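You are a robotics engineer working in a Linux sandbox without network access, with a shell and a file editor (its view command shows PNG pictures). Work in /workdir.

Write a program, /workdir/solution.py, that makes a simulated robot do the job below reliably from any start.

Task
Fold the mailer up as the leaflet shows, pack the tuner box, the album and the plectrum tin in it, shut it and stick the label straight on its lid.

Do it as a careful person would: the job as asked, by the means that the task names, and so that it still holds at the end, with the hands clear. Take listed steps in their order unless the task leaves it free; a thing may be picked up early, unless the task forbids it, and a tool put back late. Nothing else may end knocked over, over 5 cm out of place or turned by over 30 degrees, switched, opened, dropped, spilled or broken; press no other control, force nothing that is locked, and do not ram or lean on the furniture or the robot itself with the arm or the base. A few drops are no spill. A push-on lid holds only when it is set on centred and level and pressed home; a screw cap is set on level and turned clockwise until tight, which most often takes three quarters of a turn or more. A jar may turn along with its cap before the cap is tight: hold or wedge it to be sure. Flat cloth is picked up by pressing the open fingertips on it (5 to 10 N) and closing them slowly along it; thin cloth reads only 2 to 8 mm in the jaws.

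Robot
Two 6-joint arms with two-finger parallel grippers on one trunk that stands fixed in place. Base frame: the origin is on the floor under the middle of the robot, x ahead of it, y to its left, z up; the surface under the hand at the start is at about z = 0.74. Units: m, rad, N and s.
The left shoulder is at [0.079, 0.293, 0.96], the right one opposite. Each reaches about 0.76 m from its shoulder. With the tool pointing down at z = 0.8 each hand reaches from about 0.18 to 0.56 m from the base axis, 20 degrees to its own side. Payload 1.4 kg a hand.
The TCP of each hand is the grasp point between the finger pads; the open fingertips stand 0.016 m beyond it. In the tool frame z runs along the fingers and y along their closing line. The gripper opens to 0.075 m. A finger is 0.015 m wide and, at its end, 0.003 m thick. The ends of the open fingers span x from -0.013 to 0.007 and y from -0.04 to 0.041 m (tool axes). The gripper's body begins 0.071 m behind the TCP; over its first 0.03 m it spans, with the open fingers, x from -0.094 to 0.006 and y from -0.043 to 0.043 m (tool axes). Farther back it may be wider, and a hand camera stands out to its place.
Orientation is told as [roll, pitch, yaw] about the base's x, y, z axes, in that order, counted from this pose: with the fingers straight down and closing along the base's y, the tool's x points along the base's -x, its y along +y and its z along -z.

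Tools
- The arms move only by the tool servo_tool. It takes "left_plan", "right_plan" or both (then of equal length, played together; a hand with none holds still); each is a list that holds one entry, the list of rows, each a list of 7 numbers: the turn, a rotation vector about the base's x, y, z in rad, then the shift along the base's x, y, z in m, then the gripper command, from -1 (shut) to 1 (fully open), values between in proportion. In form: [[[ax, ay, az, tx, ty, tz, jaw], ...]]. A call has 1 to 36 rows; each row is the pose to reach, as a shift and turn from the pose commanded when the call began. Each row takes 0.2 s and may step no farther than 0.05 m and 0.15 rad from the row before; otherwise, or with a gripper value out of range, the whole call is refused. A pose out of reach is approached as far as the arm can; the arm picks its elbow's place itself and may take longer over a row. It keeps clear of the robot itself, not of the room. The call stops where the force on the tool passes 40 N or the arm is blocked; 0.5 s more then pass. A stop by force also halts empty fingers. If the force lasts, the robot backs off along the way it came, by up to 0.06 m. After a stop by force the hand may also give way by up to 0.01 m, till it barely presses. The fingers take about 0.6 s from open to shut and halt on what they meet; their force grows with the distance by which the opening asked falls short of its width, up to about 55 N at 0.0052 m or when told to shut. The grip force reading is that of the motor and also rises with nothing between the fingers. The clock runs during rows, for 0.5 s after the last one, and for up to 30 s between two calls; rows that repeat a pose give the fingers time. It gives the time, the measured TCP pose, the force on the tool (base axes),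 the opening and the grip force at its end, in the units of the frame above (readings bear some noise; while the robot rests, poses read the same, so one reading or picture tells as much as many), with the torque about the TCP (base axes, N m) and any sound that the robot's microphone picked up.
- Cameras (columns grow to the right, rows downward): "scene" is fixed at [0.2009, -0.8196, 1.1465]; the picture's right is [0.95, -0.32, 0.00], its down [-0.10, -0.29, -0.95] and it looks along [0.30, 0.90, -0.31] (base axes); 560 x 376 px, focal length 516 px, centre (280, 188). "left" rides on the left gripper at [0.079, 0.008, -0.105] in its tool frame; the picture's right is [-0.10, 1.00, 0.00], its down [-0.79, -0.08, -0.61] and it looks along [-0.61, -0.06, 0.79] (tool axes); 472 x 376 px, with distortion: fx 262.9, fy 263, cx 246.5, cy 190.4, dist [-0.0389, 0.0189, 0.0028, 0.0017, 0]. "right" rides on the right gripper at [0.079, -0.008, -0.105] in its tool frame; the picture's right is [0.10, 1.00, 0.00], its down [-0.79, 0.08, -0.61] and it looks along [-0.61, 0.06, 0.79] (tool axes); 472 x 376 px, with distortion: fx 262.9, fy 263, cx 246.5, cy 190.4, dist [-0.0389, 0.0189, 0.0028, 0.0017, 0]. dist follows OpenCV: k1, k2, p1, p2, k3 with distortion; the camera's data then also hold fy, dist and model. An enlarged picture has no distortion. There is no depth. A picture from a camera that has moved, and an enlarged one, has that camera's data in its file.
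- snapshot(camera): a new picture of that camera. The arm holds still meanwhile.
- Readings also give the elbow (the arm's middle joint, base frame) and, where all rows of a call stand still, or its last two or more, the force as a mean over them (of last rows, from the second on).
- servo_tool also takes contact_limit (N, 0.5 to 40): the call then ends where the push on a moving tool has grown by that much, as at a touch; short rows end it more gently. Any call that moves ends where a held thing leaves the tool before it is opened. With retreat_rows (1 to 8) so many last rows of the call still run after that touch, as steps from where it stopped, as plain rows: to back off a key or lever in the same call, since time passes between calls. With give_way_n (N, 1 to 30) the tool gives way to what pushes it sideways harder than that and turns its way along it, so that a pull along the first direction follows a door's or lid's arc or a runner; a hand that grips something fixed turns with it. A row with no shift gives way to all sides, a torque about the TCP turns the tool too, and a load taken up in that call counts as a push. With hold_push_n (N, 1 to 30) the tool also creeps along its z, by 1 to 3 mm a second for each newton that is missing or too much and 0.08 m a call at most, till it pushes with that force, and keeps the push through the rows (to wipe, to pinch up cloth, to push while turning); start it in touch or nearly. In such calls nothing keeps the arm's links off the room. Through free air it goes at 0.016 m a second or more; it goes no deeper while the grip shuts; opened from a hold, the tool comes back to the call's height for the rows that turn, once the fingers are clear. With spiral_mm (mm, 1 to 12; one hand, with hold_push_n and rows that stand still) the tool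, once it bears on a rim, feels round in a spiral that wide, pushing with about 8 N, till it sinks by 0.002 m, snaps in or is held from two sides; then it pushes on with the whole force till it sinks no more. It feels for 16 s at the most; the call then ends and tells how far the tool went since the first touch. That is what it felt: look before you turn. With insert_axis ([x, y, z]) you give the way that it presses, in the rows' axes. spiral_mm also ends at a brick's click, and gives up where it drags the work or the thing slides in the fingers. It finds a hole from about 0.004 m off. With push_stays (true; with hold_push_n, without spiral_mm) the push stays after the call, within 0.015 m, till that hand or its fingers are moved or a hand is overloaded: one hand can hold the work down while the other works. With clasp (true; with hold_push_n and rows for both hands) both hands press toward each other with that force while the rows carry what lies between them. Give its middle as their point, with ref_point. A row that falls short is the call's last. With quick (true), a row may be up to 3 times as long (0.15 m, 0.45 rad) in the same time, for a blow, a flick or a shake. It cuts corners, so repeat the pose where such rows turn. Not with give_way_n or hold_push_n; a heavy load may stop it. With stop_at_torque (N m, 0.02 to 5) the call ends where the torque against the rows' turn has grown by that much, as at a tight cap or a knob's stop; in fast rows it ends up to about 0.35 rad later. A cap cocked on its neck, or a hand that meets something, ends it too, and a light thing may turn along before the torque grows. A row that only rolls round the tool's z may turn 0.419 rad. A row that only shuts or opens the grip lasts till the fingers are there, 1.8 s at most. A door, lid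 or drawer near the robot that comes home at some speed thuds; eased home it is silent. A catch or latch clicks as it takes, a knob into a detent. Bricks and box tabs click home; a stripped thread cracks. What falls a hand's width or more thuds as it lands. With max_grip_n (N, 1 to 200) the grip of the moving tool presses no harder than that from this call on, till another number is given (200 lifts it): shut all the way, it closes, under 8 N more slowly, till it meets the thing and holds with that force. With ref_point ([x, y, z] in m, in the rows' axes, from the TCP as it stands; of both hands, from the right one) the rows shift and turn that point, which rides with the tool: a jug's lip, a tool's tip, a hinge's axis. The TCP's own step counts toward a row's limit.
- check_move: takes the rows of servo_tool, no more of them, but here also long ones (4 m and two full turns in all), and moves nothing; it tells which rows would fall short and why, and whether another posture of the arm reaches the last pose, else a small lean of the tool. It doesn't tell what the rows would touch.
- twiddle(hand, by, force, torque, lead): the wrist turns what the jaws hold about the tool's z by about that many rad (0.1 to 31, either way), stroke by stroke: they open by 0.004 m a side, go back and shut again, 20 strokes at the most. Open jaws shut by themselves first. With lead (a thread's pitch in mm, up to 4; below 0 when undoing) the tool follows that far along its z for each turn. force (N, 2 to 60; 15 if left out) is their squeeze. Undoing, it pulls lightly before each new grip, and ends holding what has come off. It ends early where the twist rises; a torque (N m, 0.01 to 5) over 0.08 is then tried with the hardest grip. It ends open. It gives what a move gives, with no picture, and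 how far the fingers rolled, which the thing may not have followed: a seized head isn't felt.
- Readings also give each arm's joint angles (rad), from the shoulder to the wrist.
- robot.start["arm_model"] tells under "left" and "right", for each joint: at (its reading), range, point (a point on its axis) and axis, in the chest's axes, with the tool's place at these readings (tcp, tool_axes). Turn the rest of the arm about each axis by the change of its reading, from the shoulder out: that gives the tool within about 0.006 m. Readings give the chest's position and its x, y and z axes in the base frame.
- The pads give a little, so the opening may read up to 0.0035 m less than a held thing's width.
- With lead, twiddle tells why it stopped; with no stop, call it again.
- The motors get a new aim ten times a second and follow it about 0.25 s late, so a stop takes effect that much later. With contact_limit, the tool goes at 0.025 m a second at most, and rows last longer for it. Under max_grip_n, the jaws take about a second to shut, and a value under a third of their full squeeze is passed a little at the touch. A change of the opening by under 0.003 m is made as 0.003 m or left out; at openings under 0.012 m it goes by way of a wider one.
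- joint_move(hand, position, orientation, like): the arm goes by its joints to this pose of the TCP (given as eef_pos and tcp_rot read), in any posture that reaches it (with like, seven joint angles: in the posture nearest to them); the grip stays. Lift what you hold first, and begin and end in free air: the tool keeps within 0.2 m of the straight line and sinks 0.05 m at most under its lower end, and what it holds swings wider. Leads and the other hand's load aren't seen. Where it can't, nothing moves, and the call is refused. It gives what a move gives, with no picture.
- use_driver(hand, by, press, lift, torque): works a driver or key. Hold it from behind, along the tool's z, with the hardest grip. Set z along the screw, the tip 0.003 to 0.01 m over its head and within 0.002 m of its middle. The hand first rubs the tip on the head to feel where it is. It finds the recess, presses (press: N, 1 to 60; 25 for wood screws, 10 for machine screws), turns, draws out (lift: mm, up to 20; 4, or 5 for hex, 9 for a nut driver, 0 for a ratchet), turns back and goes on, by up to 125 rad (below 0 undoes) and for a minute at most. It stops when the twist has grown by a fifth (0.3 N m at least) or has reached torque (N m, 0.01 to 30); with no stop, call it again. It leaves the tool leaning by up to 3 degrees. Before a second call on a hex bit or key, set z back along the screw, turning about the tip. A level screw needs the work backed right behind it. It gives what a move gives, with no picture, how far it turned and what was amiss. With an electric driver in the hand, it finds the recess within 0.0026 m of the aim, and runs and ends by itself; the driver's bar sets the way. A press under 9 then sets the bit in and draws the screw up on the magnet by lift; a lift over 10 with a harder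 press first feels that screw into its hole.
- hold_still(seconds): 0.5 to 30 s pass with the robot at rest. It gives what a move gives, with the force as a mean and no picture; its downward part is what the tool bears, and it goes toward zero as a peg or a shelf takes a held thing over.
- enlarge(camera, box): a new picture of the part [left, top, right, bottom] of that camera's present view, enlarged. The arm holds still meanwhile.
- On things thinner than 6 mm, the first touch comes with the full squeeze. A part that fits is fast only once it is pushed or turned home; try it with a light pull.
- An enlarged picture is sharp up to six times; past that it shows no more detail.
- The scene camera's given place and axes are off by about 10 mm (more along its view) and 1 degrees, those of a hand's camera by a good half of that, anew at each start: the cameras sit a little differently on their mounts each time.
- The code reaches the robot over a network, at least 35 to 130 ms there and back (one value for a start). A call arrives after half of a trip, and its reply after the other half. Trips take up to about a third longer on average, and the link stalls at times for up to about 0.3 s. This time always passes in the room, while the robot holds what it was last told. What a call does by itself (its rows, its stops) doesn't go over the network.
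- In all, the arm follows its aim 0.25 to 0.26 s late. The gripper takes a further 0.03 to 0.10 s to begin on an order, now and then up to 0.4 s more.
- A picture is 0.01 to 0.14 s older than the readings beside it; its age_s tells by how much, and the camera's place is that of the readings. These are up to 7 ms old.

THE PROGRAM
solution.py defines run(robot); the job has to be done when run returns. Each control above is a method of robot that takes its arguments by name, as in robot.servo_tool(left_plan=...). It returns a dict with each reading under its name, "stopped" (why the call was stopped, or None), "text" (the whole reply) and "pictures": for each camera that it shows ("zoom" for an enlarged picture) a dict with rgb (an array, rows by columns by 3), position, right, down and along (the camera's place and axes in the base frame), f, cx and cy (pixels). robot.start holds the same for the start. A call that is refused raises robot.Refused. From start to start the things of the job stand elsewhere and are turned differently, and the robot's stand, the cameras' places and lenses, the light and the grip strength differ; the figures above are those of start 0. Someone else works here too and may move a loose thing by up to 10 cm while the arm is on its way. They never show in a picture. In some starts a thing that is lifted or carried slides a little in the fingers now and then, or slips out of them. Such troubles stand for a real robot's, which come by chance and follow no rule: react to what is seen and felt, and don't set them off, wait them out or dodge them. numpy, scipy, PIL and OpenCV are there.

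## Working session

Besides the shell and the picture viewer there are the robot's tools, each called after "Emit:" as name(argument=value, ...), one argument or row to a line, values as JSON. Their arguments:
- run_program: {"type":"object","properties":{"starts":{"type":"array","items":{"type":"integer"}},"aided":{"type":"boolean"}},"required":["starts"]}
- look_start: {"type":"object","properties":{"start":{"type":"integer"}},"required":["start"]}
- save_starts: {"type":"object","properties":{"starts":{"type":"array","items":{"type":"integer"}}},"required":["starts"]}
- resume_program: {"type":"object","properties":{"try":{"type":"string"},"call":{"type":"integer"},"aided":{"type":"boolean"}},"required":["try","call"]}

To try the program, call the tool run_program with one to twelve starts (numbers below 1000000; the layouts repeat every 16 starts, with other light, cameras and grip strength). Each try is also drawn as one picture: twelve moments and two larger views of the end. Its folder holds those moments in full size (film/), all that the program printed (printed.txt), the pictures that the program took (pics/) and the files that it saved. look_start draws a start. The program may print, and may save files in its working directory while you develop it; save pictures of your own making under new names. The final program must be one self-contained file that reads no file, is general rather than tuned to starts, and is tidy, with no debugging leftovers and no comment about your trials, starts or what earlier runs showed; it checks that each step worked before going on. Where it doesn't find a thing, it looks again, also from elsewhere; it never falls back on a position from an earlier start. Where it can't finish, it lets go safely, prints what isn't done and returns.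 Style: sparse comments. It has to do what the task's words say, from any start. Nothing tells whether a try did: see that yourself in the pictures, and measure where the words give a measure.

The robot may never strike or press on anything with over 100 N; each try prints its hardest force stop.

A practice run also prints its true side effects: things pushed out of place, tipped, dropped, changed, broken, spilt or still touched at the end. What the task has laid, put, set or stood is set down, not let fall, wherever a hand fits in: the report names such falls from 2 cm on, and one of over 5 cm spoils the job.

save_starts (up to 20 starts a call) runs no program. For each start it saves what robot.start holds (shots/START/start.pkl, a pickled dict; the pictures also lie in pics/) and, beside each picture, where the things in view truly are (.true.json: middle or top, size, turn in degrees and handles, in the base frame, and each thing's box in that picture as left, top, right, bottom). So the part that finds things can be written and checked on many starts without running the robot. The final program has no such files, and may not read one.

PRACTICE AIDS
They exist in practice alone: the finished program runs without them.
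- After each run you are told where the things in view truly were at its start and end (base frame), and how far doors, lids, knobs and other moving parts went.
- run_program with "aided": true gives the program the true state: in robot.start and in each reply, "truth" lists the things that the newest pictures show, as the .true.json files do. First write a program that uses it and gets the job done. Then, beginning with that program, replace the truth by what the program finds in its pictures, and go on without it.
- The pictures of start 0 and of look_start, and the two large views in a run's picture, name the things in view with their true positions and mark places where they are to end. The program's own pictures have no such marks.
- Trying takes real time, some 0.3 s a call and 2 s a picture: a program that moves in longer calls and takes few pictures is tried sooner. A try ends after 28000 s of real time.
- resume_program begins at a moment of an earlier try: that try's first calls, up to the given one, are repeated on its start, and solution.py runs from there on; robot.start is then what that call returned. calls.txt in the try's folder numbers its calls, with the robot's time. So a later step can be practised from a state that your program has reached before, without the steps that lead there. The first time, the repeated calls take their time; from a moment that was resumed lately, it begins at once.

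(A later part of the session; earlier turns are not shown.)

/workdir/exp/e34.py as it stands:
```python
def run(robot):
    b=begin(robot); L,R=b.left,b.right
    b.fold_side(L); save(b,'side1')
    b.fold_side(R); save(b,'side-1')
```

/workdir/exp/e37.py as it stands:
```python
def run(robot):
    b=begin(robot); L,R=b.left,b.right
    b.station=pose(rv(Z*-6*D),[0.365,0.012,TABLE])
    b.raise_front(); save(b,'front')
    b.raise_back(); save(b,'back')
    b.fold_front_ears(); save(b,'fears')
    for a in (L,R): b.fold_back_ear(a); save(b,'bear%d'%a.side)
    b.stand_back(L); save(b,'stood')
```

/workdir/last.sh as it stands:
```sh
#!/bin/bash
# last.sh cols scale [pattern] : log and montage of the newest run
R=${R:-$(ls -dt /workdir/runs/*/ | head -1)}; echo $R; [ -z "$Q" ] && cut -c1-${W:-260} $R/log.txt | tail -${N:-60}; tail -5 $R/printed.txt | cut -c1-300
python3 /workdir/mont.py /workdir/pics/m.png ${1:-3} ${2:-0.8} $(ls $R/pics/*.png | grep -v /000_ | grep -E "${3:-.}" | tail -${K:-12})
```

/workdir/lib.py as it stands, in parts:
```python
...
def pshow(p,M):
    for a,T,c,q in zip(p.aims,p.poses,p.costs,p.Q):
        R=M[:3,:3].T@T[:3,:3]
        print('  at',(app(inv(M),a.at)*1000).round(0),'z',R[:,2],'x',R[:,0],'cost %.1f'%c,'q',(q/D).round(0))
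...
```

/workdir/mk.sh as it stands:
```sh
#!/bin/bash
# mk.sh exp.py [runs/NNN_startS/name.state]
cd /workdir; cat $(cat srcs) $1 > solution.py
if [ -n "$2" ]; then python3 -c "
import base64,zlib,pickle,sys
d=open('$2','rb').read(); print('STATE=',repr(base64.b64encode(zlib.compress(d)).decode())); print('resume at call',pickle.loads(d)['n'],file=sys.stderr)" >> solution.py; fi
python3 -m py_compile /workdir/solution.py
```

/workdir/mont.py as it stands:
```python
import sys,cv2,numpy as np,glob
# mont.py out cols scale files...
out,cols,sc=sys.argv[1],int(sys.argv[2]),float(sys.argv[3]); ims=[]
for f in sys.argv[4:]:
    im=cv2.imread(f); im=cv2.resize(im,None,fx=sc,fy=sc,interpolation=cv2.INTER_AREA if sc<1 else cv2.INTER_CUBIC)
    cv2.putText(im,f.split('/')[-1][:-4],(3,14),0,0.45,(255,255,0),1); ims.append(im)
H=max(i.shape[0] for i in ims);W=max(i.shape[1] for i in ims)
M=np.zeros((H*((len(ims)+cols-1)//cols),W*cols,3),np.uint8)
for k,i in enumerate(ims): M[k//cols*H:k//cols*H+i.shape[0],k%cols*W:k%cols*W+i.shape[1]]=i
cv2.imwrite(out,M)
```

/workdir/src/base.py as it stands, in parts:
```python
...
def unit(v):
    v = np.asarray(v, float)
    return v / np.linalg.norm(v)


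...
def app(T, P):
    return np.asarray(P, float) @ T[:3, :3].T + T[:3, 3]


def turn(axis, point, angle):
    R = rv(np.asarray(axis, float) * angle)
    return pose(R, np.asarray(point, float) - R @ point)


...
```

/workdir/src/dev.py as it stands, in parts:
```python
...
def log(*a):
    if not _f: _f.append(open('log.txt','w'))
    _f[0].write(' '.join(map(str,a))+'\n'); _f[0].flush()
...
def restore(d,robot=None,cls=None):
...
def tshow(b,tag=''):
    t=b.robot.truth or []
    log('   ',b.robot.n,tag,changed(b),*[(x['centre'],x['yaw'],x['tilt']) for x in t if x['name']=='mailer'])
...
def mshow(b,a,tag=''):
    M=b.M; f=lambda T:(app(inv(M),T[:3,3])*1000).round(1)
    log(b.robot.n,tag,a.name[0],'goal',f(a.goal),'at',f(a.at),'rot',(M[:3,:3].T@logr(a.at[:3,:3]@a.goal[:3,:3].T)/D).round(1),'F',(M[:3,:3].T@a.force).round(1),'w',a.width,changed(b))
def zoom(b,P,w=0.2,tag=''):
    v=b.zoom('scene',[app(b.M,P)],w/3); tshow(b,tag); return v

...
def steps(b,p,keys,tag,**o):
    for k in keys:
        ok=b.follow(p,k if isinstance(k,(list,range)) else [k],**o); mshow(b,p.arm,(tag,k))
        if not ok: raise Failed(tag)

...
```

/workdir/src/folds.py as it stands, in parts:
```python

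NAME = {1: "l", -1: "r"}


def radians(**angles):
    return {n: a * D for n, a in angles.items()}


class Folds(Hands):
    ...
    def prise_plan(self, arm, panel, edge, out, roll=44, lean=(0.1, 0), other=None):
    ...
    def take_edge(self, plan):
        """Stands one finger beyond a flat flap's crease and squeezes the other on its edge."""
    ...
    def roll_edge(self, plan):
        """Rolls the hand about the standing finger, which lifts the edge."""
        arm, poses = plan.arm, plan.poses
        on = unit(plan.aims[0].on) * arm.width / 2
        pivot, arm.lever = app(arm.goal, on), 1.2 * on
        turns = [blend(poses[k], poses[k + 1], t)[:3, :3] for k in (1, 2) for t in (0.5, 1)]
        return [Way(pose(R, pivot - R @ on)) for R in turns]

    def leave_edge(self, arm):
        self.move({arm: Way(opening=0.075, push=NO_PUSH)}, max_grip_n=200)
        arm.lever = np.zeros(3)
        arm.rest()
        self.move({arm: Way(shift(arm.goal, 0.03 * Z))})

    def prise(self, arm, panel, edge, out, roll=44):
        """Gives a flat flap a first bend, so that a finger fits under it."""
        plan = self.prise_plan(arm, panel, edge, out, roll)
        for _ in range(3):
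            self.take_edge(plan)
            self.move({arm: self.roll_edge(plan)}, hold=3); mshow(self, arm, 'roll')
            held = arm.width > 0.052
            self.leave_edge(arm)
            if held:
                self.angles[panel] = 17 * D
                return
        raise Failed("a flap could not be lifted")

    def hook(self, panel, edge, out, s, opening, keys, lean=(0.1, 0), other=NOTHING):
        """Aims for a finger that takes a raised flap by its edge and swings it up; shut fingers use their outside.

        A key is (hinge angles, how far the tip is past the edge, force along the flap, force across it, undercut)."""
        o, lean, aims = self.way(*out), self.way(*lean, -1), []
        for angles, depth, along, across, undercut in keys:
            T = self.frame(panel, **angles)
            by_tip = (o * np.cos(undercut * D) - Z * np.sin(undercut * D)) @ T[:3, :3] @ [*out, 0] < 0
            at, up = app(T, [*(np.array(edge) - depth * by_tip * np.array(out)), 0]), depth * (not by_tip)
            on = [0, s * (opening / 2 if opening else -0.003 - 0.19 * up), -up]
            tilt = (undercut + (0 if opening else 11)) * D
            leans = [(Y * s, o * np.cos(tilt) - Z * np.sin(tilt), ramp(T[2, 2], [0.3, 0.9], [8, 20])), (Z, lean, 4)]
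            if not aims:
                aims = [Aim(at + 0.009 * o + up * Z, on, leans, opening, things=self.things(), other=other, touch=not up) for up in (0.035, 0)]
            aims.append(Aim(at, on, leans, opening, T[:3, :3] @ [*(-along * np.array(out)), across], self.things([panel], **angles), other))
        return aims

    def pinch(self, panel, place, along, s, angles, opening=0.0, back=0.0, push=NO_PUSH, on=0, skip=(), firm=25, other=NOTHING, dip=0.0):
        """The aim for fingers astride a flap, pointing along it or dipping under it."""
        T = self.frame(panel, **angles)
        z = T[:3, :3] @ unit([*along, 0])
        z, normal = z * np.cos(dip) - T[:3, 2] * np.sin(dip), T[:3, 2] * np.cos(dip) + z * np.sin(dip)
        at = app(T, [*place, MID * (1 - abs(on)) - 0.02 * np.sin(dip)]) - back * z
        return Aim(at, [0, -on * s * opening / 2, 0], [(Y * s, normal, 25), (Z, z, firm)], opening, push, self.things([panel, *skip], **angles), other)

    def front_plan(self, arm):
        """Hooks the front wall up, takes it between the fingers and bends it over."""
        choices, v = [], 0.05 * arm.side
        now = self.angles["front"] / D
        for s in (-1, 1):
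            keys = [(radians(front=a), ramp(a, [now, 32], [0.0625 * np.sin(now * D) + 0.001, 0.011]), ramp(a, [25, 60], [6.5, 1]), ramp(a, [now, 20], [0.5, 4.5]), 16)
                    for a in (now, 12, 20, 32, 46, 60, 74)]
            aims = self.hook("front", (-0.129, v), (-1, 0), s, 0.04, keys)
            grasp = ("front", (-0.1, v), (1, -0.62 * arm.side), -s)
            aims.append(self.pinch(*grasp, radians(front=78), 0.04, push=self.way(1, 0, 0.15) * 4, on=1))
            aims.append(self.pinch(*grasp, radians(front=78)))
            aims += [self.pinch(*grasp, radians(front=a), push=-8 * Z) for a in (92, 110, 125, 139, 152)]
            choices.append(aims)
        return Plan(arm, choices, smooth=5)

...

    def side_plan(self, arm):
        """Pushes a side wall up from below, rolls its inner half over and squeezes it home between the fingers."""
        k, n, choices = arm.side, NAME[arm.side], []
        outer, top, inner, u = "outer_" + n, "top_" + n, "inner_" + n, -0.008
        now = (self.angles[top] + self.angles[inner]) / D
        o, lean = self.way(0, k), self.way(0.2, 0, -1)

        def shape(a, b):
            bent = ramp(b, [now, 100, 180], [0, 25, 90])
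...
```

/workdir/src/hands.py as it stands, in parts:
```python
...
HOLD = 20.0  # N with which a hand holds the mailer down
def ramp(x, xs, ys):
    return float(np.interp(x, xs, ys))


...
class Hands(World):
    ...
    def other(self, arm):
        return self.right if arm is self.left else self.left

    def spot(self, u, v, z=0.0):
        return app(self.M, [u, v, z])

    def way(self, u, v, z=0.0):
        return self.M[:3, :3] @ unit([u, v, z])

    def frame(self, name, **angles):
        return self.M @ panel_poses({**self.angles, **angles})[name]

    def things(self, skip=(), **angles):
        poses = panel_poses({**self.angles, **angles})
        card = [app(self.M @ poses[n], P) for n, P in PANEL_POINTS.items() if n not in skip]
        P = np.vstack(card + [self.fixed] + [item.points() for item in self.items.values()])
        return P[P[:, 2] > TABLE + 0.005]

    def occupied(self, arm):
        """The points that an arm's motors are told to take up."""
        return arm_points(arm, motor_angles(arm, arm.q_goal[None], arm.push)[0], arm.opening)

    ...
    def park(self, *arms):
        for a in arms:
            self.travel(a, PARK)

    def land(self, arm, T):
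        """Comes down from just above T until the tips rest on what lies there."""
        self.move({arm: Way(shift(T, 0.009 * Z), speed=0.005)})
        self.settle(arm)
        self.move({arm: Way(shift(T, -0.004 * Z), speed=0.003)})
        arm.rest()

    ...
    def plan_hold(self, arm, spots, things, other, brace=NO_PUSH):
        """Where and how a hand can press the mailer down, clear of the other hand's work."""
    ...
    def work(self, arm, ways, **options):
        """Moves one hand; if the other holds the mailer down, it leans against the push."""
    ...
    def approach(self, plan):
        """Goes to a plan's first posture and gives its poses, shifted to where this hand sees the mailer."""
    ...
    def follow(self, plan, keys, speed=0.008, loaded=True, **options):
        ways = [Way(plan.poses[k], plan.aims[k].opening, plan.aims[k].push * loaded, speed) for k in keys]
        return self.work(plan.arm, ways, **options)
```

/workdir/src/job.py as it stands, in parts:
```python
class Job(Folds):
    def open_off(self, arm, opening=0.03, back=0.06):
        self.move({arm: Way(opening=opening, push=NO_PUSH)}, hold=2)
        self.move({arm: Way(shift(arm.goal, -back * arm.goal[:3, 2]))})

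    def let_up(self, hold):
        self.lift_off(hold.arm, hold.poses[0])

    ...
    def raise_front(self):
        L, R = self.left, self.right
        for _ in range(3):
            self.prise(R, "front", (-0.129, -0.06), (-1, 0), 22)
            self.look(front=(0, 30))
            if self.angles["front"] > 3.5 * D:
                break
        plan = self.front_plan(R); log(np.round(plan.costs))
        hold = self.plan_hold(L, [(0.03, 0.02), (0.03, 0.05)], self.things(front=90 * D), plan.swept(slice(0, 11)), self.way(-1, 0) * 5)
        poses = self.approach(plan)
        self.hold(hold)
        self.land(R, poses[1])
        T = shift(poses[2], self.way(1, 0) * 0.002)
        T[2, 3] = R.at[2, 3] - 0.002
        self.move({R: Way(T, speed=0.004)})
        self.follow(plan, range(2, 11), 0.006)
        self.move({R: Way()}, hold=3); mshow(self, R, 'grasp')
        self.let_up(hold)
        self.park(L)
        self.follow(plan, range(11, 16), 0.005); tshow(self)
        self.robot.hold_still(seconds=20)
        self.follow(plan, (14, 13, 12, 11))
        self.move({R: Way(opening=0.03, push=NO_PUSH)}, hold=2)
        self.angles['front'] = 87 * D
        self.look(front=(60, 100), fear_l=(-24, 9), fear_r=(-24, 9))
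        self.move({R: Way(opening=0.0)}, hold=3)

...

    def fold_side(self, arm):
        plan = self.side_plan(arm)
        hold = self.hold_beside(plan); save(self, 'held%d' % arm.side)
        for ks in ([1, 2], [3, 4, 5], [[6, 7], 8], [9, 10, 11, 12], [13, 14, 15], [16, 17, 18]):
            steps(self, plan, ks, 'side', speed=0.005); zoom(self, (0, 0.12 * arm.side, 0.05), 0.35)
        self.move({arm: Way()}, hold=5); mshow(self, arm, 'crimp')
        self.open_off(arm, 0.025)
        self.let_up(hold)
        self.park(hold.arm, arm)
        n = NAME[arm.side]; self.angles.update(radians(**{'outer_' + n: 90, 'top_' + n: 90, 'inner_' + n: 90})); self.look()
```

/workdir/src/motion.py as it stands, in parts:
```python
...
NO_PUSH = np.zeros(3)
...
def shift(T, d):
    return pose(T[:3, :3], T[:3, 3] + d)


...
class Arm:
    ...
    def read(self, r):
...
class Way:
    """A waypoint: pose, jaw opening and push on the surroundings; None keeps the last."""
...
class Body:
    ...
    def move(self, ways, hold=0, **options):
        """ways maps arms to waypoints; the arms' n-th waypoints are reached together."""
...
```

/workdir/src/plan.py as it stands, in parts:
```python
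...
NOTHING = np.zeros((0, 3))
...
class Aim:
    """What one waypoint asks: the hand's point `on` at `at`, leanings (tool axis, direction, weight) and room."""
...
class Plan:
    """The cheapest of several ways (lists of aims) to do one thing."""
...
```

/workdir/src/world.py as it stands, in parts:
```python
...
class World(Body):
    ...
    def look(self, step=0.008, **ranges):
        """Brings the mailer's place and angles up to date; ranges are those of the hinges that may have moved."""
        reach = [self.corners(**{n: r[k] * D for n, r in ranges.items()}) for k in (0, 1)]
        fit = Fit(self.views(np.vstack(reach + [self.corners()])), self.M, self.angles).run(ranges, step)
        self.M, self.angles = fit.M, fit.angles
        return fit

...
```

```bash
cd /workdir && python3 - <<'EOF'
import re
s=open('src/folds.py').read()
a=s.index("    def prise(self, arm, panel"); b=s.index("    def hook(")
s=s[:a]+s[b:]
s=s.replace('''    def front_plan(self, arm):
        """Hooks the front wall up, takes it between the fingers and bends it over."""
        choices, v = [], 0.05 * arm.side
        now = self.angles["front"] / D
''','''    def front_plan(self, arm, now, other=NOTHING):
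        """Hooks the front wall up, takes it between the fingers and bends it over."""
        choices, v = [], 0.05 * arm.side
''').replace('''for a in (now, 12, 20, 32, 46, 60, 74)]
            aims = self.hook("front", (-0.129, v), (-1, 0), s, 0.04, keys)''','''for a in (now, now + 5, now / 2 + 18, 36, 48, 60, 74)]
            aims = self.hook("front", (-0.129, v), (-1, 0), s, 0.04, keys, other=other)''')
open('src/folds.py','w').write(s)
s=open('src/job.py').read()
a=s.index("        for _ in range(3):\n            self.prise"); b=s.index("        self.land(R, poses[1])\n        T = shift(poses[2], self.way(1, 0) * 0.002)")
s=s[:a]+'''        prise = self.prise_plan(R, "front", (-0.129, -0.06), (-1, 0), 30)
        swept = np.vstack([prise.swept(), self.front_plan(R, 12).swept(slice(0, 11))])
        hold = self.plan_hold(L, [(0.03, 0.02), (0.03, 0.05)], self.things(front=90 * D), swept, self.way(-1, 0) * 5); log(prise.cost, hold.cost)
        for _ in range(3):
            self.take_edge(prise)
            self.hold(hold)
            self.work(R, [Way(push=self.way(1, 0) * 9 - HOLD * Z)]); mshow(self, R, 'push')
            self.move({R: Way()}, hold=2, max_grip_n=17); mshow(self, R, 'tight')
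            for w in self.roll_edge(prise): self.work(R, [w]); mshow(self, R, 'roll')
            held = R.width > 0.052
            self.work(R, [Way(push=-HOLD * Z)])
            self.leave_edge(R); tshow(self)
            if held:
                break
            self.let_up(hold)
        self.look(0, front=(0, 30))
        plan = self.front_plan(R, max(self.angles["front"] / D, 3), self.occupied(L)); log(np.round(plan.costs))
        poses = self.approach(plan)
'''+s[b:]
open('src/job.py','w').write(s)
EOF
./mk.sh exp/e37.py runs/046_start3/survey.state
```

```text
resume at call 36
```

Emit:
resume_program(
  try="046_start3",
  call=36,
  aided=true,
)

```text
start 3: the program ran to its end; ended at 555 s after 213 calls; force stops 0; side effects: none; picture: runs/053_start3/film.png
truly, at the start (base frame, m): mailer middle [0.364, -0.008, 0.741], turned -90.0 degrees; tuner box middle [0.432, 0.293, 0.749], turned 22.0 degrees; mailer inside top [0.368, -0.008, 0.743], turned -90.0 degrees; album middle [0.573, 0.24, 0.748], turned 86.0 degrees; plectrum tin middle [0.256, 0.31, 0.748], turned -111.0 degrees; label middle [0.484, -0.266, 0.815], turned -97.0 degrees; mailer front wall middle [0.266, -0.007, 0.741], turned to 0.0 degrees (shut 90.0, open 0.0); mailer right front ear middle [0.266, -0.142, 0.741], turned to -0.0 degrees (shut 90.0, open 0.0); mailer left inner wall middle [0.365, 0.201, 0.741], turned to 0.0 degrees (shut 90.0, open 0.0); mailer right outer wall middle [0.362, -0.148, 0.741], turned to 0.0 degrees (shut 90.0, open 0.0); mailer left wall top middle [0.365, 0.167, 0.741], turned to 0.0 degrees (shut 90.0, open 0.0); mailer right wall top middle [0.362, -0.183, 0.741], turned to 0.0 degrees (shut 90.0, open 0.0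); mailer left outer wall middle [0.365, 0.132, 0.741], turned to 0.0 degrees (shut 90.0, open 0.0); mailer left front ear middle [0.268, 0.128, 0.741], turned to -0.0 degrees (shut 90.0, open 0.0); mailer right inner wall middle [0.362, -0.217, 0.741], turned to 0.0 degrees (shut 90.0, open 0.0); mailer back wall middle [0.462, -0.009, 0.741], turned to -0.0 degrees (shut 90.0, open 0.0)
truly, at the end (base frame, m): mailer middle [0.376, 0.003, 0.742], turned -95.0 degrees; tuner box middle [0.432, 0.293, 0.749], turned 22.0 degrees; mailer inside top [0.38, 0.002, 0.743], turned -95.0 degrees; album middle [0.573, 0.24, 0.748], turned 86.0 degrees; plectrum tin middle [0.256, 0.31, 0.748], turned -111.0 degrees; label middle [0.484, -0.266, 0.815], turned -97.0 degrees; mailer right lid wing middle [0.435, -0.123, 0.871], turned to 0.4 degrees (shut 90.0, open 0.0); mailer tuck flap middle [0.447, -0.003, 0.962], turned to -1.0 degrees (shut 90.0, open 0.0); mailer left lid wing middle [0.456, 0.117, 0.871], turned to -1.3 degrees (shut 90.0, open 0.0); mailer left front ear middle [0.345, 0.113, 0.775], turned to 85.9 degrees (shut 90.0, open 0.0); mailer lid middle [0.445, -0.003, 0.869], turned to 1.1 degrees (shut 90.0, open 0.0); mailer right front ear middle [0.327, -0.1, 0.775], turned to 86.7 degrees (shut 90.0, open 0.0); mailer right inner wall middle [0.358, -0.206, 0.742], turned to 0.1 degrees (shut 90.0, open 0.0); mailer right back ear middle [0.404, -0.104, 0.773], turned to 91.4 degrees (shut 90.0, open 0.0); mailer left inner wall middle [0.394, 0.211, 0.743], turned to 0.4 degrees (shut 90.0, open 0.0); mailer left back ear middle [0.422, 0.104, 0.773], turned to 90.0 degrees (shut 90.0, open 0.0)
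truly, parts that move: mailer front wall turns from 90 (shut) to 0 (open) degrees: 0 at the start, 0 to 147 on the way, 83.4 at the end; mailer right front ear turns from 90 (shut) to 0 (open) degrees: -0 at the start, -25.6 to 150 on the way, 86.7 at the end; mailer left inner wall turns from 90 (shut) to 0 (open) degrees: 0 at the start, 0 to 0.4 on the way, 0.4 at the end; mailer right outer wall turns from 90 (shut) to 0 (open) degrees: 0 at the start, 0 to 1.8 on the way, 0.4 at the end; mailer left wall top turns from 90 (shut) to 0 (open) degrees: 0 at the start, 0 to 0.6 on the way, 0.6 at the end; mailer right wall top turns from 90 (shut) to 0 (open) degrees: 0 at the start, 0 to 0.3 on the way, 0.2 at the end; mailer left outer wall turns from 90 (shut) to 0 (open) degrees: 0 at the start, 0 to 2.5 on the way, 0.6 at the end; mailer left front ear turns from 90 (shut) to 0 (open) degrees: -0 at the start, -25.6 to 148.8 on the way, 85.9 at the end
```

```bash
cd /workdir && N=90 W=220 K=2 ./last.sh 2 0.9 zoom | grep -v travel
```

```text
/workdir/runs/053_start3/
10.639144514094427 3.5967145742263193
   sight right 0.86 [-3.2  1.4  1.4]
44 down r goal [-98.3 -55.8   3. ] at [-96.1 -54.2   4.5] rot [ 1.1 -0.9 -0.5] F [-2.3 -1.3 20.4] w 0.0749 {}
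45 shut r goal [-98.3 -55.8   3. ] at [-95.8 -54.    4.5] rot [ 1.  -0.9 -0.5] F [-3.5 -1.5 19.9] w 0.0698 {}
53 push r goal [-95.8 -54.    4.5] at [-95.5 -56.4   4.4] rot [ 0.2 -1.  -0.4] F [-10.3  -4.5  19.8] w 0.0698 {}
54 tight r goal [-95.8 -54.    4.5] at [-95.4 -56.3   4.5] rot [ 0.1 -1.  -0.3] F [-10.6  -3.8  19.6] w 0.0695 {}
55 roll r goal [-95.5 -53.9   9.4] at [-95.2 -55.9   9. ] rot [-0.8 -0.8 -0. ] F [-10.4  -1.5  21.7] w 0.0691 {'front': 9.4}
56 roll r goal [-94.6 -54.   14.3] at [-94.3 -56.2  13.6] rot [-1.  -0.4  0. ] F [-9.9 -1.5 21.2] w 0.0688 {'front': 18.6}
57 roll r goal [-93.3 -53.8  18.4] at [-65.4 -55.    6.2] rot [ 0.4 -5.4  1.7] F [-4.4 -1.3 16.1] w 0.0061 {'front': 3.8}
58 roll r goal [-91.4 -53.9  22.3] at [-61.4 -55.4   5.3] rot [ 0.3 -6.9  1.3] F [-6.7 -2.4 15.7] w 0.0 {}
    61  {} ([0.363, -0.008, 0.741], -90.0, 0)
   sight right 0.51 [-5.8  9.6 -3.6]
73 down r goal [-102.2  -50.7    2.6] at [-100.5  -48.4    4.8] rot [ 0.6 -0.8 -0.8] F [-1.3 -0.5 17.8] w 0.0749 {}
74 shut r goal [-102.2  -50.7    2.6] at [-99.  -48.    4.6] rot [ 0.6 -1.  -0.5] F [-1.9  0.1 20. ] w 0.067 {}
81 push r goal [-99.  -48.    4.6] at [-98.4 -50.8   4.8] rot [ 0.1 -1.1 -0.4] F [-10.2  -2.3  19.5] w 0.0666 {}
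82 tight r goal [-99.  -48.    4.6] at [-98.3 -50.8   4.8] rot [ 0.1 -1.1 -0.4] F [-10.   -2.5  19.1] w 0.0662 {}
83 roll r goal [-98.8 -47.9   9.4] at [-98.3 -50.3   9.1] rot [-1.  -0.5 -0. ] F [-10.7  -1.1  21.7] w 0.0659 {'front': 13.4}
84 roll r goal [-97.9 -48.   14. ] at [-97.3 -50.8  13. ] rot [-1.5 -0.9 -0.1] F [-12.2  -1.2  20.8] w 0.0655 {'front': 22.1}
85 roll r goal [-96.6 -47.8  17.9] at [-99.5 -50.7  16.3] rot [-1.   0.4  0.4] F [-10.2  -0.5  20.5] w 0.0594 {'front': 28.1}
86 roll r goal [-94.9 -47.9  21.6] at [-97.7 -51.1  19.4] rot [-1.9 -0.1  0.5] F [-12.    0.6  19.8] w 0.059 {'front': 35.1}
    89  {'front': 13.6} ([0.361, -0.008, 0.741], -90.0, 0)
  look 92 3 share 0.73 moved [-6.  2.] -0.2 err [-0.2  1.2] -0.2 front 14/13.6(0.9)
[12. 15.  1.  1.  1.  1.  1.  1.  2.  0.  1.  0.  0.  0.  0.  3.]
   sight right 0.83 [ 1.1 -1.2  0.2]
104 grasp r goal [-72.3 -51.2  34.6] at [-70.6 -49.8  37.1] rot [ 0.5 -0.5  0.4] F [2.9 1.4 0.8] w 0.0025 {'front': 78.2}
    108  {'front': 142.1, 'fear_r': -6.9, 'fear_l': -6.9} ([0.38, -0.007, 0.741], -94.0, 0)
  look 114 3 share 0.82 moved [-3. -8.] 0.8 err [ 1.8 -0.7] 0.6 front 88/87.8(0.9) fear_l -11/-11.9(0.9) fear_r -12/-11.9(0.9)
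== saved front call 115 t 219.4
  look 119 3 share 0.80 moved [7. 4.] -0.6 err [ 2.3 -2.3] 0.9 
[ 1. 10.  1.  1.  3.  3.  1.  4.  2.  2.  1. 16.  0.  0.  1.  8. 30.  7.]
13.227551082740728 1
   sight left 0.81 [-3.3  3.7  2. ]
    131  {'wing_l': 1.7, 'front': 90.1, 'fear_r': -11.9, 'lid': 1.4, 'back': 1.4} ([0.389, 0.016, 0.781], -97.0, 9)
  look 142 2 share 0.85 moved [-2.  2.] -0.9 err [-1.2  3.1] 1.0 back 8/7.5(0.5) wing_l 12/9.7(0.7)
== saved under call 142 t 257.9
  look 146 3 share 0.77 moved [ 3. -0.] -0.3 err [0.4 3.5] 0.6 back 100/99.3(0.1) lid 0/1.1(0.0) wing_l 29/29.6(0.7)
149 wing l goal [ 29.5 121.8 108.8] at [ 39.6 134.6 106.9] rot [4.2 0.3 3. ] F [ 6.5 -0.9  8.3] w 0.0029 {'wing_l': 3.1, 'front': 87.5, 'back': 94.0, 'lid': 11.4}
153 over l goal [-36.8 121.7  55.7] at [-28.8 123.1  61.5] rot [-1.6 -0.2  0.8] F [-1.5  1.4 12. ] w 0.0022 {'wing_l': 2.0, 'fear_l': -11.8, 'bear_l': -7.6, 'lid': 10.2, 'back': 140.8, 'tuck': -1.1}
  look 156 3 share 0.71 moved [-31. -15.] -12.1 err [0.8 0.8] 0.6 back 138/141.4(0.8) lid 15/9.8(0.5) bear_l 0/-9.3(0.3) wing_l 29/1.9(0.2)
    157  {'bear_l': -27.1, 'lid': 2.6, 'back': 147.1} ([0.355, 0.005, 0.741], -110.0, 0)
  look 164 3 share 0.88 moved [25. 10.] 8.1 err [2.6 0.6] 0.6 back 87/87.0(0.4) lid 1/1.5(0.4) bear_l -13/None(0.9) wing_l 2/2.5(0.9) bear_r -13/-12.9(0.9)
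== saved back call 164 t 326.2
[ 0.  0.  0.  0.  0. 12. 10. 15.  1.  0.  6.] [160. 158. 158.   0.   0.  12.   9.  16.   1.   0.   5.]
   sight left 0.68 [-3.2 -1.5  0.7]
   sight right 0.78 [-5.5 -0.2  2. ]
    179  {'fear_l': 148.8, 'fear_r': 17.2, 'front': 89.9, 'bear_r': -12.8, 'bear_l': -12.7} ([0.369, 0.008, 0.742], -106.0, 0)
    182  {'fear_l': 90.5, 'fear_r': 150.0, 'front': 83.7, 'back': 78.3} ([0.38, 0.008, 0.743], -101.0, 1)
  look 186 3 share 0.75 moved [-5. -4.] -3.0 err [1.3 1.2] 0.6 fear_l 92/87.0(0.2)
  look 194 3 share 0.84 moved [ 2. -2.] -0.9 err [2.8 0.4] 0.6 front 84/None(0.9) fear_l 86/86.1(0.6) fear_r 88/86.9(0.8)
== saved fears call 194 t 404.1
[0. 0. 1. 0. 0. 0. 0. 0. 0. 0. 0. 0. 1. 2.] 2.824708457861772 1
   sight left 0.68 [-2.3 -1.5 -4.9]
    205  {'bear_l': 155.6, 'fear_r': 86.8, 'back': 73.5, 'fear_l': 86.0} ([0.379, 0.009, 0.741], -97.0, 0)
  look 214 3 share 0.83 moved [-1. -0.] -0.2 err [2.1 0.1] 0.5 back 74/73.3(0.3) bear_l 90/90.1(0.7)
== saved bear1 call 214 t 458.6
[  2.  16. 112.  25.   9.   5.   3.   1.   0.   0.   0.   0.   0.   1.] 5.432781995386699 1
   sight right 0.67 [-0.6 -1.2  0. ]
    226  {'bear_r': 157.8, 'bear_l': 90.1, 'back': 71.3, 'lid': -1.3} ([0.379, 0.008, 0.741], -97.0, 0)
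  look 235 3 share 0.82 moved [-0. -0.] -0.0 err [1.8 1.1] 0.5 back 70/71.3(0.4) bear_r 92/91.4(0.8)
== saved bear-1 call 235 t 517.3
[9. 0. 1. 0. 1. 0. 0.]
   sight left 0.61 [1.3 3.6 3.2]
    243  {'wing_l': -1.2, 'lid': 1.0, 'outer_l': 1.1, 'back': 90.8} ([0.376, 0.003, 0.744], -95.0, 1)
  look 249 3 share 0.84 moved [-3. -6.] 1.7 err [1.6 0.9] 0.2 back 87/88.2(0.6) lid 2/1.1(0.5)
== saved stood call 249 t 554.6
```

```bash
cd /workdir && python3 - <<'EOF'
s=open('src/folds.py').read()
a=s.index("    def side_plan(self, arm):")
s=s[:a]+'''    def steady_plan(self, arm, other=NOTHING):
        """Takes the front wall, stands it upright and holds the mailer down by it."""
        choices = []
        for s in (-1, 1):
            for v, slant in ((0.035, 0.45), (0.05, 0.2)):
                def aim(angles, opening=0.0, back=0.0, **more):
                    return self.pinch("front", (-0.101, v * arm.side), (1, -slant * arm.side), s, angles, opening, back, firm=12, **more)
                choices.append([aim({}, 0.04, 0.06), aim({}, 0.04), aim({}), aim(radians(front=90), push=-STEADY * Z, other=other)])
        return Plan(arm, choices, smooth=4)

    def side_plan(self, arm):
        """Pushes a side wall up from below, rolls its inner half over and squeezes it home between the fingers."""
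        k, n, choices = arm.side, NAME[arm.side], []
        outer, top, inner = "outer_" + n, "top_" + n, "inner_" + n
        o, lean = self.way(0, k), self.way(0.2, 0, -1)

        def shape(a, b):
            bent = ramp(b, [0, 26, 104, 180], [0, 13, 92, 90])
            return radians(**{outer: a, top: bent, inner: b - bent})
        for s in (-1, 1):
            def aim(at, tilt, things, opening=0.0, push=NO_PUSH, face=0.003, up=0.0, touch=True):
                leans = [(Y * s, o * np.cos(tilt * D) - Z * np.sin(tilt * D), 20), (Z, lean, 3)]
                return Aim(at, [0, -s * (opening / 2 + face + 0.19 * up), -up], leans, opening, push, things, touch=touch)

            def rest(a, b):
                return self.things([outer, top, inner, "fear_" + n, "bear_" + n], **shape(a, b))
            aims = [aim(self.spot(-0.03, k * 0.262, 0.045), 42, self.things(), touch=False)]
            aims += [aim(self.spot(-0.03, k * v, 0.009), 42, rest(0, 0)) for v in (0.254, 0.228)]
            for a, tilt, up, opening in ((12, 42, 0.018, 0), (26, 42, 0.018, 0), (42, 40, 0.018, 0), (58, 34, 0, 0), (74, 28, 0, 0.012), (89, 24, 0, 0.026)):
                T = self.frame(inner, **shape(a, 12))
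                at = app(T, [ramp(a, [20, 90], [-0.03, -0.01]), k * (0.241 if up else 0.223), 0])
                aims.append(aim(at, tilt, rest(a, 12), opening, 1.6 * T[:3, 2], up=up))
            for b, tilt, spare, force in ((26, 24, 0.016, 3), (38, 25, 0.016, 3), (50, 27, 0.016, 3), (63, 30, 0.012, 3), (76, 28, 0.004, 3), (90, 23, -0.001, 3),
                                          (105, 17, -0.002, 4), (120, 12, -0.002, 4), (135, 7, -0.001, 4), (150, 3, 0, 3), (165, 0, 0, 2), (180, 0, -0.01, 2)):
                at = app(self.frame(inner, **shape(90, b)), [-0.008, k * 0.222, 0])
                opening = max(((self.spot(0, k * 0.1095) - at) @ o + spare) / np.cos(tilt * D), 0)
                push = -force * unit(Z + ramp(b, [26, 90], [1.2, 0]) * o)
                aims.append(aim(at, tilt, rest(90, b), opening, push, ramp(b, [76, 105, 165, 180], [0.003, 0, 0, 0.005])))
            choices.append(aims)
        return Plan(arm, choices, smooth=5)
'''
s=s.replace('NAME = {1: "l", -1: "r"}\n','NAME = {1: "l", -1: "r"}\nSTEADY = 12.0  # N with which the mailer is held down by its front wall\n')
open('src/folds.py','w').write(s)
s=open('src/job.py').read()
a=s.index("    def fold_side(self, arm):")
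s=s[:a]+'''    def fold_side(self, arm):
        holder = self.other(arm)
        plan = self.side_plan(arm)
        steady = self.steady_plan(holder, plan.swept()); log(np.round(plan.costs), np.round(steady.costs), steady.choice)
        self.approach(steady)
        self.follow(steady, (1, 2))
        self.move({holder: Way()}, hold=3)
        self.follow(steady, [3], loaded=False); mshow(self, holder, 'steady')
        self.angles['front'] = 90 * D
        self.approach(plan)
        down = holder.goal
        self.follow(plan, [1])
        self.move({holder: Way(turn(self.way(0, 1), self.spot(0.0665, 0), 15 * D) @ down, speed=0.008)}); tshow(self)
        self.follow(plan, [2], 0.005); mshow(self, arm, 'under'); zoom(self, (0, 0.12 * arm.side, 0.05), 0.45)
        self.move({holder: [Way(down, speed=0.006), Way(push=-STEADY * Z)]}); mshow(self, holder, 'down')
        for ks in ([3, 4, 5], [6, 7, 8], [9, 10, 11], [12, 13, 14], [15, 16, 17], [18, 19, 20]):
            steps(self, plan, ks, 'side', speed=0.005); zoom(self, (0, 0.12 * arm.side, 0.05), 0.4)
        self.move({arm: Way()}, hold=5); mshow(self, arm, 'crimp')
        self.work(arm, [Way(opening=0.03, push=NO_PUSH), Way()]); mshow(self, arm, 'open')
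        self.open_off(arm, 0.03)
        self.open_off(holder, 0.03)
        self.park(holder, arm)
        n = NAME[arm.side]; self.angles.update(radians(**{'outer_' + n: 90, 'top_' + n: 90, 'inner_' + n: 90})); self.look()
'''
open('src/job.py','w').write(s)
EOF
cat > t1.py <<'EOF'
from lib import *
b=restore(pickle.load(open('runs/053_start3/stood.state','rb')))
for a in (b.left,b.right):
    t=time.time(); p=b.side_plan(a); h=b.steady_plan(b.other(a),p.swept()); print(time.time()-t,np.round(p.costs),np.round(h.costs),p.choice,h.choice)
    if a.side>0: pshow(p,b.M)
    pshow(h,b.M)
EOF
python3 t1.py
```

```text
4.452718496322632 [4. 4. 4. 4. 4. 4. 3. 2. 2. 2. 2. 2. 3. 2. 2. 1. 1. 0. 0. 0. 0.] [0. 0. 0. 2.] 1 0
  at [-30. 262.  45.] z [ 0.32 -0.62 -0.71] x [-0.95 -0.21 -0.24] cost 4.4 q [-18.  28. 127.  22.  46. -14.]
  at [-30. 254.   9.] z [ 0.27 -0.63 -0.73] x [-0.96 -0.18 -0.2 ] cost 4.3 q [-16.  35. 126.  17.  47. -14.]
  at [-30. 228.   9.] z [ 0.22 -0.64 -0.73] x [-0.98 -0.15 -0.17] cost 4.3 q [-11.  36. 125.  16.  47. -10.]
  at [-30. 234.  41.] z [ 0.24 -0.64 -0.73] x [-0.97 -0.16 -0.18] cost 4.3 q [-10.  32. 126.  17.  47.  -8.]
  at [-28. 221.  70.] z [ 0.25 -0.63 -0.73] x [-0.97 -0.17 -0.18] cost 4.3 q [ -8.  26. 127.  20.  48.  -5.]
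  at [-24. 198.  99.] z [ 0.24 -0.61 -0.76] x [-0.97 -0.15 -0.18] cost 4.0 q [ -3.  20. 126.  23.  51.   1.]
  at [-19. 161. 103.] z [ 0.23 -0.54 -0.81] x [-0.97 -0.13 -0.19] cost 2.9 q [  5.  14. 125.  25.  58.   8.]
  at [-15. 131. 114.] z [ 0.24 -0.45 -0.86] x [-0.97 -0.11 -0.21] cost 2.0 q [ 13.  12. 123.  25.  65.  15.]
  at [-10. 101. 116.] z [ 0.27 -0.39 -0.88] x [-0.96 -0.11 -0.25] cost 1.5 q [ 19.  12. 122.  24.  71.  20.]
  at [ -8.  89. 112.] z [ 0.29 -0.38 -0.88] x [-0.96 -0.12 -0.27] cost 1.5 q [ 20.  13. 124.  20.  73.  22.]
  at [ -8.  79. 106.] z [ 0.31 -0.4  -0.86] x [-0.95 -0.13 -0.28] cost 1.7 q [ 21.  13. 126.  16.  73.  23.]
  at [ -8.  71. 100.] z [ 0.34 -0.42 -0.84] x [-0.94 -0.15 -0.3 ] cost 2.0 q [ 21.  13. 130.  10.  72.  25.]
  at [-8. 64. 90.] z [ 0.36 -0.45 -0.82] x [-0.93 -0.18 -0.31] cost 2.6 q [ 21.  15. 133.   3.  70.  26.]
  at [-8. 60. 80.] z [ 0.36 -0.42 -0.83] x [-0.93 -0.17 -0.32] cost 2.2 q [ 23.  16. 132.   2.  73.  27.]
  at [-8. 57. 68.] z [ 0.37 -0.35 -0.86] x [-0.93 -0.14 -0.34] cost 1.6 q [ 26.  18. 131.   3.  78.  28.]
  at [-8. 58. 55.] z [ 0.37 -0.27 -0.89] x [-0.93 -0.11 -0.35] cost 1.0 q [ 29.  20. 129.   5.  84.  28.]
  at [-8. 62. 44.] z [ 0.37 -0.19 -0.91] x [-0.93 -0.08 -0.36] cost 0.7 q [ 31.  22. 127.   7.  89.  28.]
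  at [-8. 69. 35.] z [ 0.37 -0.11 -0.92] x [-0.93 -0.05 -0.36] cost 0.4 q [ 33.  23. 125.  10.  94.  28.]
  at [-8. 78. 27.] z [ 0.37 -0.05 -0.93] x [-0.93 -0.02 -0.37] cost 0.3 q [ 34.  25. 124.  11.  98.  28.]
  at [-8. 88. 23.] z [ 0.38 -0.01 -0.93] x [-0.93 -0.   -0.38] cost 0.3 q [ 35.  26. 123.  11. 100.  28.]
  at [ -8. 100.  21.] z [ 0.38  0.   -0.93] x [-0.93 -0.   -0.38] cost 0.3 q [ 34.  26. 124.  11. 101.  27.]
  at [-75. -60.  90.] z [ 0.09  0.41 -0.91] x [ 0.04 -0.91 -0.41] cost 0.0 q [ 47.   8. 129.  20.  79. -36.]
  at [-70. -35.  36.] z [ 0.08  0.41 -0.91] x [ 0.04 -0.91 -0.4 ] cost 0.0 q [ 49.  21. 128.   9.  80. -35.]
  at [-70. -35.  36.] z [ 0.08  0.42 -0.9 ] x [ 0.04 -0.91 -0.42] cost 0.0 q [ 49.  21. 129.   7.  79. -35.]
  at [-66. -35.  36.] z [ 0.01  0.51 -0.86] x [-0.   -0.86 -0.51] cost 2.3 q [ 44.  21. 130.   5.  71. -36.]
6.073321342468262 [4. 4. 4. 4. 4. 4. 3. 2. 2. 2. 2. 2. 3. 2. 2. 1. 1. 0. 0. 0. 0.] [0. 0. 0. 2.] 0 2
  at [-75.  60.  90.] z [ 0.09 -0.41 -0.91] x [ 0.04  0.91 -0.41] cost 0.0 q [ 41.   8. 129.  24.  74. -52.]
  at [-70.  35.  36.] z [ 0.08 -0.41 -0.91] x [ 0.04  0.91 -0.4 ] cost 0.0 q [ 44.  20. 129.  12.  75. -49.]
  at [-70.  35.  36.] z [ 0.08 -0.42 -0.9 ] x [ 0.04  0.91 -0.42] cost 0.0 q [ 44.  20. 130.  11.  74. -50.]
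  at [-66.  35.  36.] z [ 0.01 -0.51 -0.86] x [ 0.    0.86 -0.51] cost 1.9 q [ 40.  21. 129.  11.  66. -52.]
```

```bash
cd /workdir && sed -i 's/s, angles, opening, back, firm=12, \*\*more)/s, angles, opening, back, firm=12, other=other, **more)/; s/aim(radians(front=90), push=-STEADY \* Z, other=other)\])/aim(radians(front=90), push=-STEADY * Z)])/; s/for v, slant in ((0.035, 0.45), (0.05, 0.2)):/for v, slant in ((0.04, 0.6), (0.055, 0.3)):/' src/folds.py && python3 t1.py | tail -11 && ./mk.sh exp/e34.py runs/053_start3/stood.state
```

```text
  at [-8. 88. 23.] z [ 0.38 -0.01 -0.93] x [-0.93 -0.   -0.38] cost 0.3 q [ 35.  26. 123.  11. 100.  28.]
  at [ -8. 100.  21.] z [ 0.38  0.   -0.93] x [-0.93 -0.   -0.38] cost 0.3 q [ 34.  26. 124.  11. 101.  27.]
  at [-74. -71.  87.] z [ 0.08  0.53 -0.84] x [ 0.05 -0.85 -0.53] cost 0.1 q [ 43.   3. 138.  11.  73. -39.]
  at [-70. -40.  36.] z [ 0.07  0.55 -0.83] x [ 0.05 -0.83 -0.55] cost 0.9 q [ 45.  17. 137.  -5.  73. -36.]
  at [-70. -40.  36.] z [ 0.07  0.53 -0.85] x [ 0.05 -0.85 -0.53] cost 0.1 q [ 46.  18. 136.  -2.  74. -36.]
  at [-66. -40.  36.] z [ 0.01  0.53 -0.85] x [ 0.   -0.85 -0.53] cost 0.1 q [ 43.  20. 132.   3.  70. -37.]
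7.233779430389404 [4. 4. 4. 4. 4. 4. 3. 2. 2. 2. 2. 2. 3. 2. 2. 1. 1. 0. 0. 0. 0.] [0. 1. 0. 0.] 0 2
  at [-74.  71.  87.] z [ 0.08 -0.53 -0.85] x [ 0.05  0.85 -0.52] cost 0.1 q [ 35.   5. 135.  18.  66. -57.]
  at [-70.  40.  36.] z [ 0.07 -0.56 -0.82] x [ 0.04  0.83 -0.56] cost 1.0 q [ 38.  18. 136.   3.  64. -53.]
  at [-70.  40.  36.] z [ 0.07 -0.55 -0.83] x [ 0.05  0.84 -0.55] cost 0.4 q [ 39.  17. 136.   3.  65. -53.]
  at [-66.  40.  36.] z [ 0.01 -0.53 -0.85] x [ 0.    0.85 -0.53] cost 0.1 q [ 38.  20. 130.  11.  64. -53.]resume at call 249
```

Emit:
resume_program(
  try="053_start3",
  call=249,
  aided=true,
)

```text
start 3: the program ran to its end; ended at 714 s after 103 calls; force stops 0; side effects: none; picture: runs/054_start3/film.png
truly, at the start (base frame, m): mailer middle [0.364, -0.008, 0.741], turned -90.0 degrees; tuner box middle [0.432, 0.293, 0.749], turned 22.0 degrees; mailer inside top [0.368, -0.008, 0.743], turned -90.0 degrees; album middle [0.573, 0.24, 0.748], turned 86.0 degrees; plectrum tin middle [0.256, 0.31, 0.748], turned -111.0 degrees; label middle [0.484, -0.266, 0.815], turned -97.0 degrees; mailer front wall middle [0.266, -0.007, 0.741], turned to 0.0 degrees (shut 90.0, open 0.0); mailer right front ear middle [0.266, -0.142, 0.741], turned to -0.0 degrees (shut 90.0, open 0.0); mailer left inner wall middle [0.365, 0.201, 0.741], turned to 0.0 degrees (shut 90.0, open 0.0); mailer right outer wall middle [0.362, -0.148, 0.741], turned to 0.0 degrees (shut 90.0, open 0.0); mailer left wall top middle [0.365, 0.167, 0.741], turned to 0.0 degrees (shut 90.0, open 0.0); mailer right wall top middle [0.362, -0.183, 0.741], turned to 0.0 degrees (shut 90.0, open 0.0); mailer left outer wall middle [0.365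, 0.132, 0.741], turned to 0.0 degrees (shut 90.0, open 0.0); mailer left front ear middle [0.268, 0.128, 0.741], turned to -0.0 degrees (shut 90.0, open 0.0); mailer right inner wall middle [0.362, -0.217, 0.741], turned to 0.0 degrees (shut 90.0, open 0.0); mailer back wall middle [0.462, -0.009, 0.741], turned to -0.0 degrees (shut 90.0, open 0.0)
truly, at the end (base frame, m): mailer middle [0.362, 0.006, 0.741], turned -98.0 degrees; tuner box middle [0.432, 0.293, 0.749], turned 22.0 degrees; mailer inside top [0.366, 0.005, 0.743], turned -98.0 degrees; album middle [0.573, 0.24, 0.748], turned 86.0 degrees; plectrum tin middle [0.256, 0.31, 0.748], turned -111.0 degrees; label middle [0.484, -0.266, 0.815], turned -97.0 degrees; mailer right lid wing middle [0.428, -0.125, 0.87], turned to 0.3 degrees (shut 90.0, open 0.0); mailer tuck flap middle [0.458, -0.008, 0.96], turned to -0.9 degrees (shut 90.0, open 0.0); mailer left lid wing middle [0.463, 0.113, 0.87], turned to -1.2 degrees (shut 90.0, open 0.0); mailer right inner wall middle [0.345, -0.112, 0.81], turned to 61.1 degrees (shut 90.0, open 0.0); mailer left inner wall middle [0.38, 0.131, 0.811], turned to 65.2 degrees (shut 90.0, open 0.0); mailer right wall top middle [0.341, -0.14, 0.794], turned to 43.0 degrees (shut 90.0, open 0.0); mailer left wall top middle [0.384, 0.156, 0.791], turned to 35.3 degrees (shut 90.0, open 0.0); mailer lid middle [0.445, -0.006, 0.868], turned to 0.4 degrees (shut 90.0, open 0.0); mailer left front ear middle [0.339, 0.117, 0.773], turned to 86.0 degrees (shut 90.0, open 0.0); mailer right front ear middle [0.309, -0.094, 0.773], turned to 86.8 degrees (shut 90.0, open 0.0)
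truly, parts that move: mailer front wall turns from 90 (shut) to 0 (open) degrees: 0 at the start, 0 to 147 on the way, 87 at the end; mailer right front ear turns from 90 (shut) to 0 (open) degrees: -0 at the start, -25.6 to 150 on the way, 86.8 at the end; mailer left inner wall turns from 90 (shut) to 0 (open) degrees: 0 at the start, 0 to 116.5 on the way, 65.2 at the end; mailer right outer wall turns from 90 (shut) to 0 (open) degrees: 0 at the start, -0.1 to 90.4 on the way, 51 at the end; mailer left wall top turns from 90 (shut) to 0 (open) degrees: 0 at the start, 0 to 70.4 on the way, 35.3 at the end; mailer right wall top turns from 90 (shut) to 0 (open) degrees: 0 at the start, 0 to 79.5 on the way, 43 at the end; mailer left outer wall turns from 90 (shut) to 0 (open) degrees: 0 at the start, 0 to 90.4 on the way, 46.6 at the end; mailer left front ear turns from 90 (shut) to 0 (open) degrees: -0 at the start, -25.6 to 148.8 on the way, 86 at the end
```

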